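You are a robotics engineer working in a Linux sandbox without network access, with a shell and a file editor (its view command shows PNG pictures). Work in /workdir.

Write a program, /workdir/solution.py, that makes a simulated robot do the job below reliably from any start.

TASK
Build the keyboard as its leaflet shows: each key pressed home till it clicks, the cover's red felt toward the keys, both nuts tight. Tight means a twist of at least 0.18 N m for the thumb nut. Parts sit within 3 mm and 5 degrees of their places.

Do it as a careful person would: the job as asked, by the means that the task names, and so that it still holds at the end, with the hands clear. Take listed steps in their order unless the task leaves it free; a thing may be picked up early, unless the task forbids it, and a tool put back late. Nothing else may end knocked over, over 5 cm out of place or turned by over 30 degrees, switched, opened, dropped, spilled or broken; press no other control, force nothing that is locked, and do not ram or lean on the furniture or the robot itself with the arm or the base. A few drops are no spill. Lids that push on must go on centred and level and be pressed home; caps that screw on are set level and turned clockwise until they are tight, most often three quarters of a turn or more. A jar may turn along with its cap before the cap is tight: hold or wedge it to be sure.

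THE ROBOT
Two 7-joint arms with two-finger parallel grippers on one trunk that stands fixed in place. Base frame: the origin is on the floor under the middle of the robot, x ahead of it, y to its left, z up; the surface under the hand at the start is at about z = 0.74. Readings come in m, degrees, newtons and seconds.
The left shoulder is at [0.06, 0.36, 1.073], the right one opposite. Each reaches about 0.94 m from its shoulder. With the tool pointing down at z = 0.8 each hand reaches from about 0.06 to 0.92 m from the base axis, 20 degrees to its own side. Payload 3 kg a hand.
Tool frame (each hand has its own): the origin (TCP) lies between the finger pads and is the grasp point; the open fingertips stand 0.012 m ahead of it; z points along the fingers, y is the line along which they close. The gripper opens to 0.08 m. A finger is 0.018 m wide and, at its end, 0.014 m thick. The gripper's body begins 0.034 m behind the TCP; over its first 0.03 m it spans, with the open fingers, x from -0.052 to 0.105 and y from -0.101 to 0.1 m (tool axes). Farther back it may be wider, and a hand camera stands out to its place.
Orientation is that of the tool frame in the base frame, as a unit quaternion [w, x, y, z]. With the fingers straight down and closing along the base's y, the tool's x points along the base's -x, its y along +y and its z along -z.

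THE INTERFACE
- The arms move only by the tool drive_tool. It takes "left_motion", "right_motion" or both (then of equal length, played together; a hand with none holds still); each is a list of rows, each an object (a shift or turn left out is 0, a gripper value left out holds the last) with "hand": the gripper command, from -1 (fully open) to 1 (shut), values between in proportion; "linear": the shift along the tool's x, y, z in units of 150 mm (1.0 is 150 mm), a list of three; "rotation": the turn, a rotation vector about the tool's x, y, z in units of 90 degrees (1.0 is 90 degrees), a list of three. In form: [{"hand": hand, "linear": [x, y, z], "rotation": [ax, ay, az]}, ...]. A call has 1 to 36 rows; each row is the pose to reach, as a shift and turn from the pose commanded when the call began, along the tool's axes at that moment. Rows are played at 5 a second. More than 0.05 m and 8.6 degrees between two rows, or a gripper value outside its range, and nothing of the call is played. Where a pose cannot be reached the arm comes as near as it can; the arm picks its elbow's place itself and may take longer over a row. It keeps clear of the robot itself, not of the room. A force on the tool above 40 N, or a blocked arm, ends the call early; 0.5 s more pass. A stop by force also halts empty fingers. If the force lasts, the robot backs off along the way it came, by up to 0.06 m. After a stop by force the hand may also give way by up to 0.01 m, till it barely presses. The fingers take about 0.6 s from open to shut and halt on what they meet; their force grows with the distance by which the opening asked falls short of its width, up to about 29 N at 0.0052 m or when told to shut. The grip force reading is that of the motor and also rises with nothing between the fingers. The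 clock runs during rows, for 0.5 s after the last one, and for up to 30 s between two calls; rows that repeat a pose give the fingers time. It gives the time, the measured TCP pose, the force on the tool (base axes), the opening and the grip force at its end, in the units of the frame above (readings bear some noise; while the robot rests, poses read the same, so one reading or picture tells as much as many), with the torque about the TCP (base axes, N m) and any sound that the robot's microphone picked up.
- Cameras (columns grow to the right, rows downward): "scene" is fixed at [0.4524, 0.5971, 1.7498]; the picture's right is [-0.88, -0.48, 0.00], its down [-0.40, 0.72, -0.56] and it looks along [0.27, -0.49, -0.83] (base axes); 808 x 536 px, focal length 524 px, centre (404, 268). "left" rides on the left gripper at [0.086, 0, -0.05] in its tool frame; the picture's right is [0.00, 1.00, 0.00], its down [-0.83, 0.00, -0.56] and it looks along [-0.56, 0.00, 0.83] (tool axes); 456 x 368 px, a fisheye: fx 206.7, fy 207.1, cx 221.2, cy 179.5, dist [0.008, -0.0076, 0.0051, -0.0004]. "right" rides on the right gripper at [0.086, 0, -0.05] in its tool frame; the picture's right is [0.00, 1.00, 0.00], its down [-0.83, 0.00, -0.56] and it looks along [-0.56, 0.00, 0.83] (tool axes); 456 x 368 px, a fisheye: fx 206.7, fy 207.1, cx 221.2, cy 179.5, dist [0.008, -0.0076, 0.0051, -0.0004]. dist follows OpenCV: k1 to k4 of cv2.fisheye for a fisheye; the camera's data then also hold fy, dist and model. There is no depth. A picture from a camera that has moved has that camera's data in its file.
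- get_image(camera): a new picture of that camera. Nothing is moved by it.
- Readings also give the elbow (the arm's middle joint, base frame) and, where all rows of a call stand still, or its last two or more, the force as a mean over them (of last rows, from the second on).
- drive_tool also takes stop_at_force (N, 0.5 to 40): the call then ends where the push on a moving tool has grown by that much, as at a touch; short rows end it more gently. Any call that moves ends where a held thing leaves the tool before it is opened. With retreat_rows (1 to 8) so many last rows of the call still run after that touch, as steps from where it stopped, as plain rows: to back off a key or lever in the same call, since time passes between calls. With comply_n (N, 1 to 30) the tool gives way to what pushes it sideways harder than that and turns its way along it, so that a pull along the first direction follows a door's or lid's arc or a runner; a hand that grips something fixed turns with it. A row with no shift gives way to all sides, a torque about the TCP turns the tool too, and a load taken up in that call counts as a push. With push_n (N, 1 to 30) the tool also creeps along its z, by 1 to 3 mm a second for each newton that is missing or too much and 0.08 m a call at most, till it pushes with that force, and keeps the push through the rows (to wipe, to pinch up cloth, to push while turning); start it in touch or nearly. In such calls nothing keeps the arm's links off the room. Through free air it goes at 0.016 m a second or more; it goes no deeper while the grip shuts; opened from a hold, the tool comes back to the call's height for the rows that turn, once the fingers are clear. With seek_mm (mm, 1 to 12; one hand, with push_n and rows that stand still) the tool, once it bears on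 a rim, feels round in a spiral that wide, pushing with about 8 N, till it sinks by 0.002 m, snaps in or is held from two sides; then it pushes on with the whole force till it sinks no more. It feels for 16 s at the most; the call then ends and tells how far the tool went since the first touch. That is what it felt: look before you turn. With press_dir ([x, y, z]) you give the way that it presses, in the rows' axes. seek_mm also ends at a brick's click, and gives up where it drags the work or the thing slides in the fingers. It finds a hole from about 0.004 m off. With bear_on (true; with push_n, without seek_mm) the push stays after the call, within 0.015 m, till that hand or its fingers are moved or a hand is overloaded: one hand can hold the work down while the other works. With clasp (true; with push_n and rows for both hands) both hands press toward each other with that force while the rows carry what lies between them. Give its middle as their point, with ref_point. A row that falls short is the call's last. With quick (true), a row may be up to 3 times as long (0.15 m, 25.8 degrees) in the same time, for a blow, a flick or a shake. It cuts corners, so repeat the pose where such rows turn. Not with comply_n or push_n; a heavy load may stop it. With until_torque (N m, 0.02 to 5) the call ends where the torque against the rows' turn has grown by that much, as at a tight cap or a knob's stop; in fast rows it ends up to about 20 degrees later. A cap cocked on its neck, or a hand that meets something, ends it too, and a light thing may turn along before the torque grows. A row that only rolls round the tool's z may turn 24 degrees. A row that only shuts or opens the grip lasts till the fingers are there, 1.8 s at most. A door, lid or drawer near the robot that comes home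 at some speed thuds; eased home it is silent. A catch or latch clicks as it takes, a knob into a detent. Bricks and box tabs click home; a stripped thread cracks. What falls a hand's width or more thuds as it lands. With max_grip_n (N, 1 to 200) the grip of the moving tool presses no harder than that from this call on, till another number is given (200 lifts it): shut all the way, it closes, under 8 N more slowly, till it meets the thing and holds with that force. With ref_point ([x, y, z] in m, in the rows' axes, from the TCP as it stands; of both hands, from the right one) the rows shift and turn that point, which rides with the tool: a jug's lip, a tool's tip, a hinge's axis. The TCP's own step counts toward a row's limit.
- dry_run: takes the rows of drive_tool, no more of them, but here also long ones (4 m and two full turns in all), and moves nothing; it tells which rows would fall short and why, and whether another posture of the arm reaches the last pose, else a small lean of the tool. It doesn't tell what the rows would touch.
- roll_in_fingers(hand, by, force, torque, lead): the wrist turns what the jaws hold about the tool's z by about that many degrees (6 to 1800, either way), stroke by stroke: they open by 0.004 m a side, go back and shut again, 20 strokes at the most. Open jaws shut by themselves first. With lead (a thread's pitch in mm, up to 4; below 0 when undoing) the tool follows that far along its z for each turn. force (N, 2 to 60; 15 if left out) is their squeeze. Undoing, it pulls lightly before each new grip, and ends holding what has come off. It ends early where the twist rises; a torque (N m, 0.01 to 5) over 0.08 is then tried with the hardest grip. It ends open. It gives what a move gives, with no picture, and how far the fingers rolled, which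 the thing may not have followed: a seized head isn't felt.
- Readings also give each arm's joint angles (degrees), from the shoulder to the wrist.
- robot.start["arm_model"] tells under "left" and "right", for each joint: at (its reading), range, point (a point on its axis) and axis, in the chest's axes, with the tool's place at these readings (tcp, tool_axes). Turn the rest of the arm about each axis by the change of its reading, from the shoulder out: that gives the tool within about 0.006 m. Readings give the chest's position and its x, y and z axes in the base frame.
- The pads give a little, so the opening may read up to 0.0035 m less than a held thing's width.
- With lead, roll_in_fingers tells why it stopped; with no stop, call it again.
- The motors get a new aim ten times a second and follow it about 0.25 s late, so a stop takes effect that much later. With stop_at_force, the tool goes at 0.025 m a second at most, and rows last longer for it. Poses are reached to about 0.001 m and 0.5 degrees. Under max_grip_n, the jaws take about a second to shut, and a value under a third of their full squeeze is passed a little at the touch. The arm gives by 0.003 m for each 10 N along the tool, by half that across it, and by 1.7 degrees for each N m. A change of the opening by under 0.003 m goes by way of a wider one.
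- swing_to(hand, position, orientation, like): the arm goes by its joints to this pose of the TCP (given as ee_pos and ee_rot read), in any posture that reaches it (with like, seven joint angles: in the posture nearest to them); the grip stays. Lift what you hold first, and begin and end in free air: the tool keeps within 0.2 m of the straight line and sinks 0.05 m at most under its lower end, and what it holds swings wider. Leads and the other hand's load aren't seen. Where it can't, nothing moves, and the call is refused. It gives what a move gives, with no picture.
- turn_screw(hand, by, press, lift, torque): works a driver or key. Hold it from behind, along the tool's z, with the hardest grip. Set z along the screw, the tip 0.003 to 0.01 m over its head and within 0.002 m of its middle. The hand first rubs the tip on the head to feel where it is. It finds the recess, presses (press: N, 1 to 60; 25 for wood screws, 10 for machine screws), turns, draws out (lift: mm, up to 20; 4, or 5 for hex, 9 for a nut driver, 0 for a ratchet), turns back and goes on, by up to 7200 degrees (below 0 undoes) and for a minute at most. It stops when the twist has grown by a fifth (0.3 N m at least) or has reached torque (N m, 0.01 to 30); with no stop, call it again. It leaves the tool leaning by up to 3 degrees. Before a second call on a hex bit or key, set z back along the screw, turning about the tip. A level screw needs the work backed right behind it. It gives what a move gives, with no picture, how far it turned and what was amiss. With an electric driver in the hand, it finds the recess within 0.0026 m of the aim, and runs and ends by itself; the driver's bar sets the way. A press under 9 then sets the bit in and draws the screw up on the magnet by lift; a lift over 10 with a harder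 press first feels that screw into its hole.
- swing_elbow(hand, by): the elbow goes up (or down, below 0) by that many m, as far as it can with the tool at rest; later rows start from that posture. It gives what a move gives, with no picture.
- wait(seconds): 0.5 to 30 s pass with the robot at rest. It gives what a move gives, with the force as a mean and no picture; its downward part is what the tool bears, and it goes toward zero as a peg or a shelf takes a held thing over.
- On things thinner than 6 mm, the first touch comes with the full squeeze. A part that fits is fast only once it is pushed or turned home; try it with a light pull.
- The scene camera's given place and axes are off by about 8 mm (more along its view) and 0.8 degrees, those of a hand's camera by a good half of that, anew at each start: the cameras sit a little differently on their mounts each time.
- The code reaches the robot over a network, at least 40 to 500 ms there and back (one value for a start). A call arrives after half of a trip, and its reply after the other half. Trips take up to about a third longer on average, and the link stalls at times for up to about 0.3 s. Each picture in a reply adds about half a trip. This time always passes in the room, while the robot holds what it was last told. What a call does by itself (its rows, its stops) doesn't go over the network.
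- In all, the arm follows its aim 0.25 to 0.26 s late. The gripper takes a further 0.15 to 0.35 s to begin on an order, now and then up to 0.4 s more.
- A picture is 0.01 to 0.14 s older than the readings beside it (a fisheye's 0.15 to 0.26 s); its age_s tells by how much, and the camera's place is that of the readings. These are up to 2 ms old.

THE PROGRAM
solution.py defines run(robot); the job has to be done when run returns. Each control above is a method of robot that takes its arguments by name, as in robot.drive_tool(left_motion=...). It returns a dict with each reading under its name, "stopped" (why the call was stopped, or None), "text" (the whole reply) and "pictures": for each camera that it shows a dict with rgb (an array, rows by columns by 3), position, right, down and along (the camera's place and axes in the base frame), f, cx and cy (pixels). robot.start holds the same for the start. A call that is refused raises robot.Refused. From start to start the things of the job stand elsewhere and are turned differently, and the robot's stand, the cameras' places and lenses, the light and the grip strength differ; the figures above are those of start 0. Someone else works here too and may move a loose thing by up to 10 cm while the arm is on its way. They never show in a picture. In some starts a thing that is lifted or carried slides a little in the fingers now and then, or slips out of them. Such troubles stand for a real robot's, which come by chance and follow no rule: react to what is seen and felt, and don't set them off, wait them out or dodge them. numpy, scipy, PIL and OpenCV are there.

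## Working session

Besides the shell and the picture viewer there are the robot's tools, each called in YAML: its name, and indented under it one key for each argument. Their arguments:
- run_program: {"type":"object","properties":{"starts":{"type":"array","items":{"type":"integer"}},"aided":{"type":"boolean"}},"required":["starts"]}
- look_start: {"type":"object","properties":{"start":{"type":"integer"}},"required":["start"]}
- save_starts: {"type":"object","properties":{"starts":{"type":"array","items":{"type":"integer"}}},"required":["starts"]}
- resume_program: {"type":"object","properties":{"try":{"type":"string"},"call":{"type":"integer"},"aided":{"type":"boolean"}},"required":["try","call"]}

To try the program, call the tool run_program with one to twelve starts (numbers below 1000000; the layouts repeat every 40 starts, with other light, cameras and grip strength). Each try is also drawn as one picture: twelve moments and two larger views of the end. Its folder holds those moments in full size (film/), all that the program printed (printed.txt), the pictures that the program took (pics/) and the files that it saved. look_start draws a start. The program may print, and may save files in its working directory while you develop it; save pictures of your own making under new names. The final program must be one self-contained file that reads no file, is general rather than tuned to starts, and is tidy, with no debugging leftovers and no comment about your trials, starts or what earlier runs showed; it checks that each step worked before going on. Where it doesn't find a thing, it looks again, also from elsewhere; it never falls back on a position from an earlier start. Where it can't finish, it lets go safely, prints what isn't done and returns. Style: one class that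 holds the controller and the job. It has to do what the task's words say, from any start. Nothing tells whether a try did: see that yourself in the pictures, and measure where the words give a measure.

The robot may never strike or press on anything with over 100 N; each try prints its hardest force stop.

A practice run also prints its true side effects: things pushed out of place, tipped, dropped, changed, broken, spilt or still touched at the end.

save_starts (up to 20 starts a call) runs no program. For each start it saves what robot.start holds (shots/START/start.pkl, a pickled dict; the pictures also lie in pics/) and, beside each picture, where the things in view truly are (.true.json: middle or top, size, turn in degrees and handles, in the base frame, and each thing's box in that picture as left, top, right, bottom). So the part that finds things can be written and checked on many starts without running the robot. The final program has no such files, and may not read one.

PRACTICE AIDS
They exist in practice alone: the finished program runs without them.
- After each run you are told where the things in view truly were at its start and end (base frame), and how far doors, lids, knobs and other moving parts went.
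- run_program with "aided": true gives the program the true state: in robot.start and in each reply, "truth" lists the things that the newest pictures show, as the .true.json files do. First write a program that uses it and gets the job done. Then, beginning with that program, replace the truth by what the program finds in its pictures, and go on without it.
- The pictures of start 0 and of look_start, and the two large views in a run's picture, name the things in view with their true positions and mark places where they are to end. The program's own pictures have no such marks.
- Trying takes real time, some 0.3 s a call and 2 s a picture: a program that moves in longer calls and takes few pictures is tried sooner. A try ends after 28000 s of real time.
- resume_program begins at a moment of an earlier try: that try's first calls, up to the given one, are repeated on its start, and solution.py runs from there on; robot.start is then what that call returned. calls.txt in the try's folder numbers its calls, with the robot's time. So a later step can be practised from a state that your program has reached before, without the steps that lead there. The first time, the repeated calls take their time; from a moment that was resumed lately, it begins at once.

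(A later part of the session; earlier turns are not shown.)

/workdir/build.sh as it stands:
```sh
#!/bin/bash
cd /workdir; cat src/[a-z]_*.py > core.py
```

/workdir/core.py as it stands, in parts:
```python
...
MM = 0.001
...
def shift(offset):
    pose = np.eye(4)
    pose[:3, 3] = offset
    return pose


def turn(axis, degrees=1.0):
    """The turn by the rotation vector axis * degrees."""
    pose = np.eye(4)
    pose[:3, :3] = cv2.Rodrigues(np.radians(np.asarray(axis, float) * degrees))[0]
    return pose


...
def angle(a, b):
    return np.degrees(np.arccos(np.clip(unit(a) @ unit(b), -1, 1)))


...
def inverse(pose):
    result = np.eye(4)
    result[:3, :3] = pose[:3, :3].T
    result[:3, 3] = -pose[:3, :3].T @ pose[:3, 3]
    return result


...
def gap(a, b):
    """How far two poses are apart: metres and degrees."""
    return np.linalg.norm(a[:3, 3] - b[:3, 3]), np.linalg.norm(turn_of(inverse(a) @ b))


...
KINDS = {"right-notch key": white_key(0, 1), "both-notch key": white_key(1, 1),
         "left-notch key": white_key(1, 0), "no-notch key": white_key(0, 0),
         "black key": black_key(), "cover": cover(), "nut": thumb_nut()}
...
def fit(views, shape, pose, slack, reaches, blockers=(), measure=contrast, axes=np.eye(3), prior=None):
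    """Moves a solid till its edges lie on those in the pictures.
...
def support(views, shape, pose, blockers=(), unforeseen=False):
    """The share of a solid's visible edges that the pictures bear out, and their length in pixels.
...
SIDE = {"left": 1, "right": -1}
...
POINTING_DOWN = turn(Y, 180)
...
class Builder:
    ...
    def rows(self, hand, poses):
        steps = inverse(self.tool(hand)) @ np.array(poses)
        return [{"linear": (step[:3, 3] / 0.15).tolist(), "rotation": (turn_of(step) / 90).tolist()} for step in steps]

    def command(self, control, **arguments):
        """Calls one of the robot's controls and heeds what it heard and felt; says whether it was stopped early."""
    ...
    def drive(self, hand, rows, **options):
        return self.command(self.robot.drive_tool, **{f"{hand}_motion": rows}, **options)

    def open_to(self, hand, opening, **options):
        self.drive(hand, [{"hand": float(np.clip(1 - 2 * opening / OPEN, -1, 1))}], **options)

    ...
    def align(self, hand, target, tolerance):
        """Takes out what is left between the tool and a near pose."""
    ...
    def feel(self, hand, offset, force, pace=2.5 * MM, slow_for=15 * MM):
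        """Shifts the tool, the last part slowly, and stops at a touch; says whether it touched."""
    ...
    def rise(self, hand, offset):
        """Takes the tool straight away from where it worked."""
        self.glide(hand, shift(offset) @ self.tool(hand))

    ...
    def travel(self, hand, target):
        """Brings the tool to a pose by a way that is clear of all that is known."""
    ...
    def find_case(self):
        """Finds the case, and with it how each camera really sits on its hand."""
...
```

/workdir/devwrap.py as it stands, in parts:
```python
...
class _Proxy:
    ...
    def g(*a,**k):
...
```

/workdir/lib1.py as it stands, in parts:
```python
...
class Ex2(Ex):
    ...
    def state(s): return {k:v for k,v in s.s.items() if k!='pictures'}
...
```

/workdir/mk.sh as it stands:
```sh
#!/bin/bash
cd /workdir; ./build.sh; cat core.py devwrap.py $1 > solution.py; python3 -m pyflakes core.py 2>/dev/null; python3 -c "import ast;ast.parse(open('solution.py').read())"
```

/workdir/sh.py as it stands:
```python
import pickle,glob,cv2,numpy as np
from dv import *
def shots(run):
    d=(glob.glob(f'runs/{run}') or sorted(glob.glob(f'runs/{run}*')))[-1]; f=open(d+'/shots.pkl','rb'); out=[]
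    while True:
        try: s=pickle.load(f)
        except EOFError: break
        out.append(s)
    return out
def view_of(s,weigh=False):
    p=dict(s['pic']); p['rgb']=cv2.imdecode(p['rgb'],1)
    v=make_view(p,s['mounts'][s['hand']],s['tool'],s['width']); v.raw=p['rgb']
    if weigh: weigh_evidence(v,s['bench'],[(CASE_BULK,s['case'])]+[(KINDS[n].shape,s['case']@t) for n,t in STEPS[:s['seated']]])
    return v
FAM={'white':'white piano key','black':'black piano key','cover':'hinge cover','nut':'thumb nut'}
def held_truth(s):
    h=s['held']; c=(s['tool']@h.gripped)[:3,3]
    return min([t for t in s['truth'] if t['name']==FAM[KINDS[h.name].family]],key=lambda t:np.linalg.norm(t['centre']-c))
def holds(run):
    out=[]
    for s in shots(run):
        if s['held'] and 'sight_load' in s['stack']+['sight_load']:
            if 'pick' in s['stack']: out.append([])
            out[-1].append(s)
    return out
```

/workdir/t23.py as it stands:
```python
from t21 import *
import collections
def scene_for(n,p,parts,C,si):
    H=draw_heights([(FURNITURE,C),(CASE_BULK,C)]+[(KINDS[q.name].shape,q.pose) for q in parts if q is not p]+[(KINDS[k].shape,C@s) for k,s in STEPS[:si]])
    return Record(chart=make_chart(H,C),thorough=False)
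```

View /workdir/v/a.png

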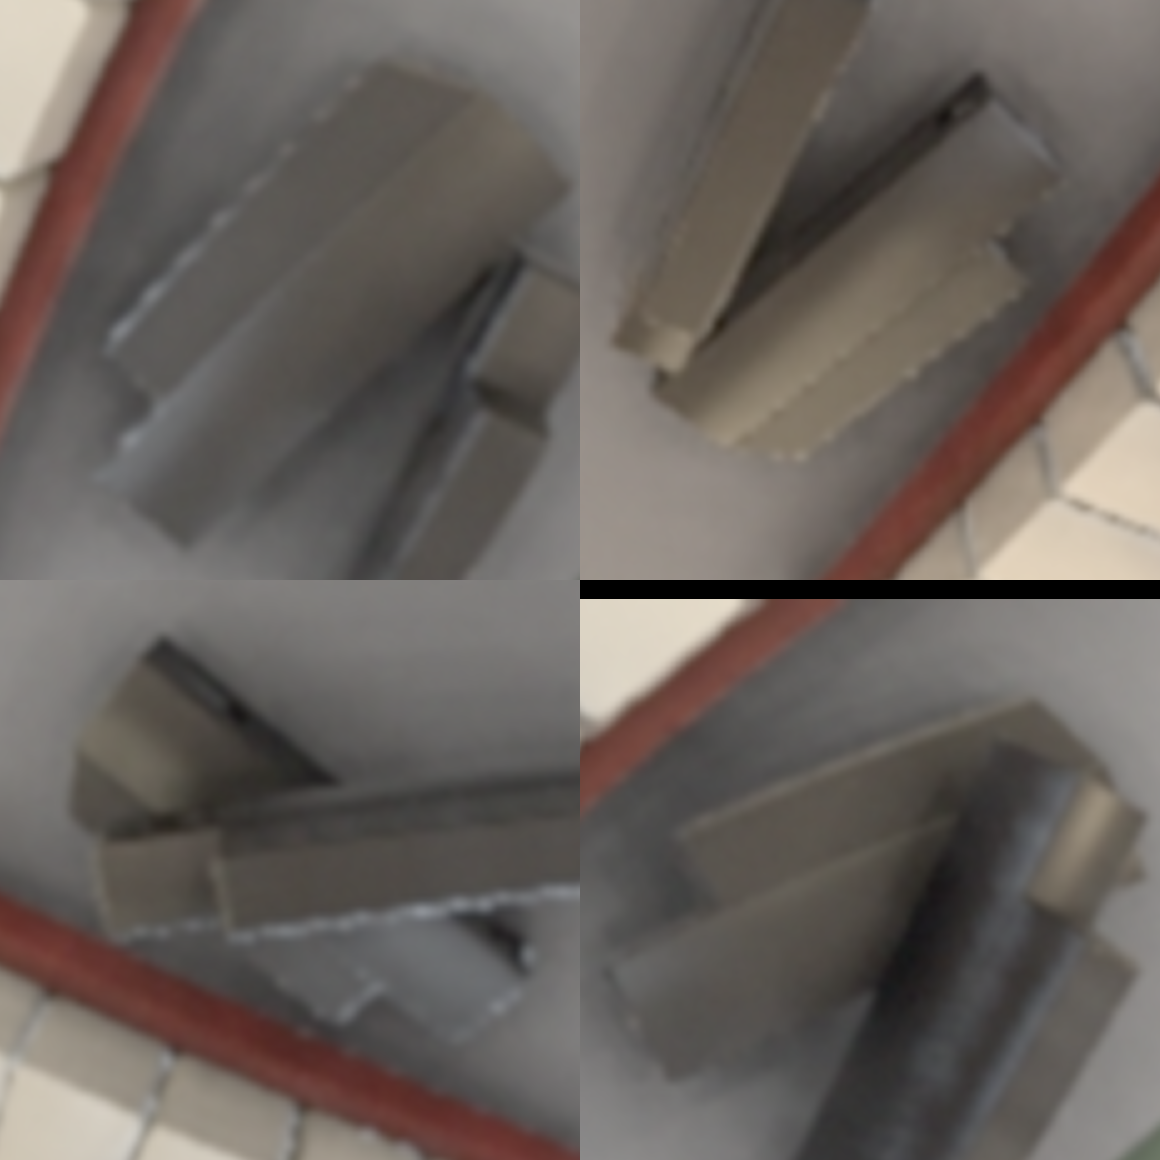

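```bash
cd /workdir; cat > x4.py <<'E'
def DEV(b):
    b.find_case(); h='right'
    tool=b.case@shift(np.array([-82,20,2])*MM)@POINTING_DOWN
    b.open_to(h,0); b.travel(h,shift(40*MM*Z)@tool); b.feel(h,-40*MM*Z,4); b.align(h,tool,.7*MM)
    for f in (3,3,3,3,6):
        x0=b.tool(h)[0,3]
        s=b.feel(h,(9 if f==3 else 12)*MM*X,f,pace=.3*MM if f==3 else .4*MM,slow_for=1); F=b.state[h+'_wrist_force']
        x1=b.tool(h)[0,3]; b.command(b.robot.wait,seconds=1)
        print(f,s,'x %.1f -> %.1f'%(x0*1000,x1*1000),F,b.state[h+'_mean force'],'%.1f'%(b.tool(h)[0,3]*1000))
        if s: b.drive(h,b.rows(h,[shift(-3*MM*X)@b.tool(h)]*2))
    b.rise(h,60*MM*Z)
E
./mk.sh x4.py; W=170 ./lg 017_start8 85 125 | cut -c9- | grep -v found | head -14;  W=170 ./lg 017_start18 85 125 | cut -c9- | grep -v found | head -8
```

```text
90 SETBACK in inspect: the black key is no longer where it was
90 survey 
```

run_program:
  starts: [4]
  aided: true

```text
start 4: the program ran to its end; ended at 88 s after 50 calls; force stops 0; side effects: none; picture: runs/018_start4/film.png
truly, at the start (base frame, m): hinge cover middle [0.666, -0.321, 0.757], turned -101.0 degrees; white piano key middle [0.626, 0.288, 0.761], turned 171.0 degrees; white piano key middle [0.717, 0.414, 0.749], turned 94.0 degrees; white piano key middle [0.558, 0.398, 0.76], turned -167.0 degrees; white piano key middle [0.523, 0.026, 0.761], turned 165.0 degrees; white piano key middle [0.75, 0.345, 0.761], turned -87.0 degrees; white piano key middle [0.748, 0.243, 0.761], turned 86.0 degrees; white piano key middle [0.785, 0.177, 0.761], turned -97.0 degrees; white piano key middle [0.491, 0.246, 0.759], turned 56.0 degrees; black piano key middle [0.548, -0.086, 0.767], turned -154.0 degrees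; black piano key middle [0.474, -0.375, 0.746], turned 25.0 degrees; black piano key middle [0.783, -0.426, 0.746], turned -59.0 degrees; black piano key middle [0.769, -0.302, 0.767], turned 105.0 degrees; black piano key middle [0.496, -0.247, 0.766], turned -121.0 degrees; thumb nut middle [0.465, -0.197, 0.746], turned 42.0 degrees; thumb nut middle [0.822, -0.351, 0.758], turned -89.0 degrees
truly, at the end (base frame, m): hinge cover middle [0.666, -0.321, 0.757], turned -102.0 degrees; white piano key middle [0.626, 0.288, 0.761], turned 171.0 degrees; white piano key middle [0.717, 0.414, 0.749], turned 94.0 degrees; white piano key middle [0.523, 0.026, 0.761], turned 165.0 degrees; white piano key middle [0.75, 0.345, 0.761], turned -87.0 degrees; white piano key middle [0.748, 0.243, 0.761], turned 85.0 degrees; white piano key middle [0.785, 0.177, 0.761], turned -97.0 degrees; white piano key middle [0.491, 0.246, 0.759], turned 56.0 degrees; black piano key middle [0.548, -0.086, 0.767], turned -154.0 degrees; black piano key middle [0.474, -0.375, 0.746], turned 25.0 degrees; black piano key middle [0.783, -0.426, 0.746], turned -59.0 degrees; black piano key middle [0.769, -0.302, 0.767], turned 105.0 degrees; black piano key middle [0.496, -0.247, 0.766], turned -122.0 degrees; thumb nut middle [0.465, -0.197, 0.746], turned 42.0 degrees; thumb nut middle [0.822, -0.351, 0.758], turned -89.0 degrees; grey work board middle [0.67, 0.0, 0.746], turned -90.0 degrees
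3 True x 577.3 -> 585.1 [-0.7, -0.2, 1.2] [-0.27, -0.22, -0.06] 585.1
3 True x 583.0 -> 584.8 [0.0, -0.4, -0.2] [-0.32, 0.0, -0.21] 584.8
3 True x 581.9 -> 585.0 [0.2, 0.1, 0.6] [-0.34, -0.06, -0.02] 584.9
3 True x 581.8 -> 585.0 [-0.7, -0.2, -0.7] [-0.15, -0.03, 0.32] 584.9
6 True x 582.1 -> 585.0 [-0.8, 0.3, 0.3] [-0.18, -0.2, 0.21] 585.0
```

```bash
cd /workdir; export OMP_NUM_THREADS=1; cat > h3.py <<'E'
from sh import *
rows=[]
for r in (0,2,4,6,8,9,11,18,28):
    S=shots(f'017_start{r}'); g=None
    for s in S:
        h=s['held']
        if not h: g=None; continue
        if 'pick' in s['stack'] and g is None: g=h.gripped.copy(); first=True
        if g is None or KINDS[h.name].family not in('black','white'): continue
        if KINDS[h.name].family=='white' and s['n']%3: continue
        v=view_of(s); shape=KINDS[h.name].shape; axes=v.tool[:3,:3]; before=v.tool@g
        t=min([t for t in s['truth'] if t['name']==FAM[KINDS[h.name].family]],key=lambda t:np.linalg.norm(t['centre']-before[:3,3]))
        err=np.linalg.norm(t['centre']-before[:3,3])*1000; dt=abs(angle(before[:3,2],Z)-t['tilt']); dt=min(dt,abs(180-angle(before[:3,2],Z)-t['tilt']))
        firm=fit([v],shape,before,(1.5,.5,.4,.4,.4,.25),(5,4,3,2,1.5),axes=axes); f=support([v],shape,firm)[0]
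        slide=g[:3,0]*[1,0,1] if abs(g[1,0])<.5 else X; best=(-9,0,0,0)
        for d,sw in itertools.product((0,3,-3,7,-7,12,-12),(0,6,-6)):
            p=fit([v],shape,v.tool@shift(d*MM*slide)@turn(Y,sw)@g,(3,.5,2,.5,3,.4),(5,4,3,2,1.5),axes=axes); a,b=gap(p,before)
            best=max(best,(support([v],shape,p)[0]-a/.4-b/400,a*1000,b,np.linalg.norm(t['centre']-p[:3,3])*1000))
        dy=(inverse(v.tool)@firm)[1,3]-g[1,3]
        rows.append((KINDS[h.name].family,r,s['n'],s['hand'],err,dt,f,best[0]-f,*best[1:],dy*1000))
pickle.dump(rows,open('h3.pkl','wb'))
for fam in('black','white'):
    R=[x for x in rows if x[0]==fam]; ok=[x for x in R if x[4]<2.7 and x[5]<2.5]; bad=[x for x in R if x not in ok]
    print(fam,len(ok),'firm q',np.quantile([x[6] for x in ok],[0,.05,.5]),'margin q',np.quantile([x[7] for x in ok],[.5,.8,.9,.95,.99,1]))
    print(' bad',*[f"{x[1]}#{x[2]} e{x[4]:.0f} t{x[5]:.0f} f{x[6]:.2f} m{x[7]:.2f} r{x[10]:.0f};" for x in bad[::max(1,len(bad)//22)]])
for r in (0,2,4,6,11,28): print(r,[(fam[0]+h[0],np.round(np.quantile(d,[.1,.5,.9]),1).tolist()) for fam in('black','white') for h in SIDE for d in [[x[11] for x in rows if x[:2]==(fam,r) and x[3]==h and x[4]<2.7]] if len(d)>3])
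E
time python h3.py
```

```text
black 151 firm q [0.07 0.16 0.59] margin q [0.06 0.16 0.19 0.22 0.39 0.47]
 bad 0#1215 e13 t7 f0.49 m0.04 r17; 0#1221 e13 t7 f0.33 m0.20 r17; 0#1259 e10 t11 f0.46 m0.06 r9; 0#1265 e9 t1 f0.51 m0.11 r8; 0#1450 e13 t0 f0.61 m0.15 r15; 0#1511 e1 t7 f0.66 m-0.03 r2; 2#818 e2 t5 f0.48 m0.05 r2; 2#912 e9 t10 f0.30 m0.18 r6; 2#920 e8 t1 f0.28 m0.26 r3; 4#921 e8 t11 f0.26 m0.13 r8; 4#935 e7 t3 f0.40 m0.17 r9; 4#945 e8 t11 f0.35 m0.06 r9; 4#956 e8 t8 f0.20 m0.35 r9; 4#972 e7 t7 f0.22 m0.05 r8; 4#984 e5 t8 f0.35 m0.14 r5; 4#1053 e5 t6 f0.45 m0.25 r1; 4#1159 e1 t5 f0.40 m0.14 r3; 11#895 e3 t0 f0.82 m0.01 r1; 11#1365 e2 t8 f0.36 m0.14 r2; 11#1375 e2 t9 f0.34 m0.16 r2; 11#1388 e5 t11 f0.33 m0.11 r7; 11#1465 e4 t5 f0.50 m0.31 r3; 28#875 e3 t0 f0.12 m0.51 r4; 28#883 e4 t0 f0.33 m0.28 r4; 28#891 e4 t1 f0.34 m0.17 r5; 28#906 e4 t0 f0.49 m0.09 r4; 28#1164 e2 t3 f0.10 m0.36 r3;
white 69 firm q [0.12 0.33 0.71] margin q [0.05 0.19 0.27 0.33 0.46 0.49]
 bad 0#453 e6 t0 f0.56 m0.00 r6; 0#468 e6 t0 f0.52 m0.06 r5; 0#483 e6 t0 f0.54 m-0.03 r6; 0#792 e4 t5 f0.32 m0.06 r4; 0#936 e1 t3 f0.58 m0.03 r3; 0#939 e1 t3 f0.51 m0.05 r2; 6#228 e17 t1 f0.10 m0.43 r9; 6#432 e4 t85 f0.16 m0.30 r3; 8#672 e2 t4 f0.45 m0.18 r2; 9#249 e5 t49 f0.13 m0.32 r8; 9#252 e6 t0 f0.19 m0.04 r13; 9#384 e21 t10 f0.06 m0.47 r15; 9#390 e21 t1 f0.03 m0.41 r9; 11#159 e4 t4 f0.31 m0.39 r3;
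0 [('br', [-0.1, 0.5, 1.1]), ('wl', [0.4, 0.7, 0.7]), ('wr', [-0.7, 0.0, 0.6])]
2 [('br', [-0.1, 0.2, 0.4]), ('wl', [0.0, 0.4, 0.5])]
4 [('bl', [0.2, 0.3, 0.8]), ('br', [-0.1, 0.0, 0.5]), ('wl', [0.1, 0.2, 0.3])]
6 [('br', [-0.2, 0.0, 0.1]), ('wl', [0.0, 0.1, 0.3])]
11 [('bl', [-0.0, 0.2, 0.4]), ('br', [-0.1, 0.1, 0.6]), ('wl', [0.1, 0.2, 0.5])]
28 [('br', [-0.0, 0.1, 1.2]), ('wl', [0.1, 0.6, 1.0])]
real	2m9.979s
user	2m7.512s
sys	0m0.916s
```

```bash
cd /workdir; W=190 ./lg 017_start9 921 944 a | cut -c9- | grep -v -E "picture|dry" | awk 'NR>6' | head -24; for r in 8 18; do W=215 ./lg 017_start$r 100 1400 | cut -c9- | grep -B4 -A3 -m1 "squarely" | grep -v -E "recover|look_for|^#[0-9]+ pick"; done
```

```text
#927  l 2 [] [518.5 -172 832.2] yaw -99 lean 0 F [-0.2, -0.9, 0.0] M 0.0 w 27.8 j5 59 
#928  l 16 sf [518 -171.2 776.9] yaw -99 lean 0 F [-0.2, 0.1, -0.6] M -0.02 w 27.8 j5 62 
#929  l 1 ['max_grip_n'] [518 -171.2 776.8] yaw -99 lean 0 F [0.2, -1.0, -0.2] M -0.01 w 10.9 j5 62 
#930  l 5 q [517.8 -171 832.1] yaw -99 lean 0 F [-0.4, -0.3, 1.5] M -0.01 w 10.9 j5 59 
#932 fit_held 0.66 [0.7 -0.2 0.1 -0.3 0.1 0.3] | d [-0.3 -0.7 0.1] yaw 0 tilt 0/1
#933  l 13 q [704.9 137 834.9] yaw 7 lean 1 F [-0.2, 0.7, -1.0] M 0.04 w 10.9 j5 69 
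#933 INJECT
#934  l 3 [] [704.9 137 834.9] yaw 7 lean 1 F [-0.4, 0.9, -0.5] M 0.0 w 17.1 j5 69 
#935  l 1 [] [704.9 137 834.9] yaw 7 lean 1 F [0.2, -0.1, 0.2] M -0.01 w 0.0 j5 69 
#935 recover the black key left the fingers
#935 look_for_missing 
#937  l 5 q [722.2 139.2 908.9] yaw 0 lean 12 F [0.7, 0.2, 1.0] M -0.03 w 0.0 j5 60 
#938  l 1 [] [722.2 139.1 908.9] yaw 0 lean 12 F [-0.2, -0.4, 0.0] M 0.0 w 79.6 j5 60 
#942  l 5 q [750.7 135.8 926.6] yaw 0 lean 0 F [0.1, 0.4, 0.4] M 0.02 w 79.6 j5 63 
#944 found <black key [881.1 289 755 0 0 -179.4] sc 0.56 b 0.47 in 0.35 ar 0.05 riv | d [200.1 140 -26] yaw -179 tilt 0/0>
#944 inspect <black key [881.1 289 755 0 0 -179.4] sc 0.56 b 0.47 in 0.35 ar 0.05 riv | d [200.1 140 -26] yaw -179 tilt 0/0>
#944 SETBACK in inspect: no pose to look from
#944 inspect <black key [881.1 289 755 0 0 -179.4] sc 0.56 b 0.47 in 0.35 ar 0.05 riv | d [200.1 140 -26] yaw -179 tilt 0/0>
#944 SETBACK in inspect: no pose to look from
#944 recover no pose to look from
#944 look_for_missing 
#944 inspect <black key [881.1 289 755 0 0 -179.4] sc 0.56 b 0.47 in 0.35 ar 0.05 riv | d [200.1 140 -26] yaw -179 tilt 0/0>
#944 SETBACK in inspect: no pose to look from
#944 recover no pose to look from
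180 inspect = None <black key [868.7 101.7 766.9 0 0 -105.5] sc 0.57 b 0.42 in 0.70 ar 0.19 riv | d [-0.3 0.7 -0.1] yaw -1 tilt 0/0> cpu 4
181 choose_move = <move left [863.6 89.6 786.9] yaw 14 lean 24 op 80 tw -60 n 2 cost 9.0 -> [621.7 234.4 786.9] yaw -150 lean 24> 
181 pick <black key [868.7 101.7 766.9 0 0 -105.5] sc 0.57 b 0.42 in 0.70 ar 0.19 riv | d [-0.3 0.7 -0.1] yaw -1 tilt 0/0> <move left [863.6 89.6 786.9] yaw 14 lean 24 op 80 tw -60 n 2 cost 9.0 -> [621.7 234
187 confirm = [-0.1 0.1 -0.1 0 0 0] 
197 SETBACK in pick: the fingers did not get the black key squarely
197 hemmed_in = [[<black key [868.7 101.8 766.7 0 0 -105.5] sc 0.57 b 0.42 in 0.70 ar 0.19 riv | d [-0.3 0.8 -0.3] yaw -1 tilt 0/0>, [732.1 -19.1 780.9 0 0 0.2]]] 
196 inspect = None <black key [830.5 -89 766.8 0 0 -59.6] sc 0.78 b 0.56 in 0.83 ar 0.11 riv | d [1.5 1 -0.2] yaw 0 tilt 0/0> 
197 choose_move = <move right [818 -70.9 786.8] yaw 0 lean 24 op 80 tw 60 n 2 cost 8.2 -> [680.6 -252.3 786.9] yaw 150 lean 24> 
197 pick <black key [830.5 -89 766.8 0 0 -59.6] sc 0.78 b 0.56 in 0.83 ar 0.11 riv | d [1.5 1 -0.2] yaw 0 tilt 0/0> <move right [818 -70.9 786.8] yaw 0 lean 24 op 80 tw 60 n 2 cost 8.2 -> [680.6 -252.3 786.9
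200 confirm = [-0.1 1.5 0.1 0 0 -0.1] 
206 SETBACK in pick: the fingers did not get the black key squarely
206 hemmed_in = [[<black key [830.6 -88.8 766.7 0 0 -59.7] sc 0.78 b 0.56 in 0.83 ar 0.11 riv | d [1.6 1.2 -0.3] yaw 0 tilt 0/0>, [682 -67.8 780.9 0 0 0.1]]] cpu 2
```

```bash
cd /workdir; for d in runs/01[3-7]_start*; do awk -v d=${d#runs/} '/ pick <|nudge </ {if(p)print p,"ok"; p=""} / pick </ && !/ tw 0 / {match($0,/<[a-z-]+ /);n=substr($0,RSTART+1,RLENGTH-2); match($0,/lean [0-9]+ op 80 tw -?[0-9]+/); t=substr($0,RSTART,RLENGTH); match($0,/tilt [0-9]+/); p=d" "$2" "n" "t" "substr($0,RSTART,RLENGTH)} /SETBACK in (pick|confirm)/ {if(p)print p,"FAIL",$NF; p=""} END{if(p)print p,"ok"}' $d/log.txt; done; cat t24.py; W=120 ./lg 017_start18 200 206 a | cut -c9-
```

```text
015_start5 #68 right-notch lean 24 op 80 tw -60 tilt 0 FAIL squarely
015_start5 #94 right-notch lean 24 op 80 tw -45 tilt 0 ok
015_start5 #514 black lean 31 op 80 tw 45 tilt 90 FAIL squarely
017_start11 #141 left-notch lean 31 op 80 tw 45 tilt 7 ok
017_start11 #878 black lean 16 op 80 tw 45 tilt 0 ok
017_start11 #1487 black lean 16 op 80 tw -45 tilt 0 ok
017_start18 #197 black lean 24 op 80 tw 60 tilt 0 FAIL squarely
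017_start18 #701 left-notch lean 17 op 80 tw -45 tilt 9 ok
017_start2 #280 left-notch lean 8 op 80 tw -45 tilt 0 ok
017_start28 #1150 black lean 8 op 80 tw 60 tilt 0 ok
017_start6 #211 right-notch lean 16 op 80 tw -45 tilt 0 ok
017_start8 #181 black lean 24 op 80 tw -60 tilt 0 FAIL squarely
017_start9 #373 both-notch lean 8 op 80 tw 60 tilt 0 ok
from t23 import *
def study(n):
    C,parts=truth_parts(n); out=[]
    for p in parts:
        fam=KINDS[p.name].family; si={'white':2,'black':11,'cover':13,'nut':14}[fam]; t=time.time()
        sc=scene_for(n,p,parts,C,si); m=next(good_moves(sc,p.name,p.pose,C@STEPS[si][1]),None); tag=''
        loc=inverse(C)@p.pose; desc=f'{fam} xy {np.round(loc[:2,3]*1000)} yaw {heading(loc[:3,0]):.0f} tilt {p.t["tilt"]}'
        if m is None:
            sc=scene_for(n,p,parts,C,0); tag='E'; pose=p.pose
            for k in range(6):
                m=next(good_moves(sc,p.name,pose,C@STEPS[si][1]),None)
                if m: break
                q=best_push(sc,p.name,pose)
                if q is None: break
                tag+=f' P({heading(q.way):.0f},{q.length*1000:.0f},lean {np.degrees(np.arcsin(q.tool[2,0])):.0f},op {q.opening*1000:.0f})'
                pose=q.outcome if q.length<=LONGEST_PUSH+1e-6 else shift(q.way*LONGEST_PUSH)@pose
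                pose=settle(KINDS[p.name],pose,sc.chart.heights)
        if m is None: out.append(f'NONE {desc} {tag} {time.time()-t:.0f}s |')
        elif len(tag)>1: out.append(f'[{desc} {tag} {m.carries} tw {m.twist} {time.time()-t:.0f}s]')
        elif m.carries>1 or tag or m.twist: out.append(f'{fam[0]}{m.carries}{tag}{"t" if m.twist else ""}')
    print(n,' '.join(out),flush=True)
for n in map(int,sys.argv[1:]): study(n)
200 picture
200 confirm = [-0.1 1.5 0.1 0 0 -0.1] 
201  r 1 [] [783.4 -70.2 828.8] yaw 1 lean 24 F [0.6, 0.1, -0.3] M 0.0 w 80.1 j5 -56 
202  r 16 sf [816.7 -69.7 786.2] yaw 1 lean 24 F [0.0, -0.2, 0.3] M 0.03 w 80.1 j5 -54 
203  r 2 [] [818.2 -70.5 786.3] yaw 0 lean 24 F [0.4, 0.2, 0.1] M 0.01 w 80.1 j5 -54 
204  r 1 ['max_grip_n'] [818.2 -70.5 786.3] yaw 0 lean 24 F [-0.1, -0.4, 0.1] M 0.02 w 0.2 j5 -54 
205  r 1 [] [818.2 -70.6 786.3] yaw 0 lean 24 F [-0.1, -0.6, 0.0] M 0.02 w 79.9 j5 -54 
206  r 5 q [783.9 -70.6 829.4] yaw 0 lean 24 F [-0.7, 0.0, 1.0] M -0.01 w 79.9 j5 -56 
206 SETBACK in pick: the fingers did not get the black key squarely
206 recover the fingers did not get the black key squarely
206 look_for_missing 
206 hemmed_in = [[<black key [830.6 -88.8 766.7 0 0 -59.7] sc 0.78 b 0.56 in 0.83 ar 0.11 riv | d [1.6 1.2 -0.3]
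206 inspect <black key [830.6 -88.8 766.7 0 0 -59.7] sc 0.78 b 0.56 in 0.83 ar 0.11 riv | d [1.6 1.2 -0.3] yaw 0
```

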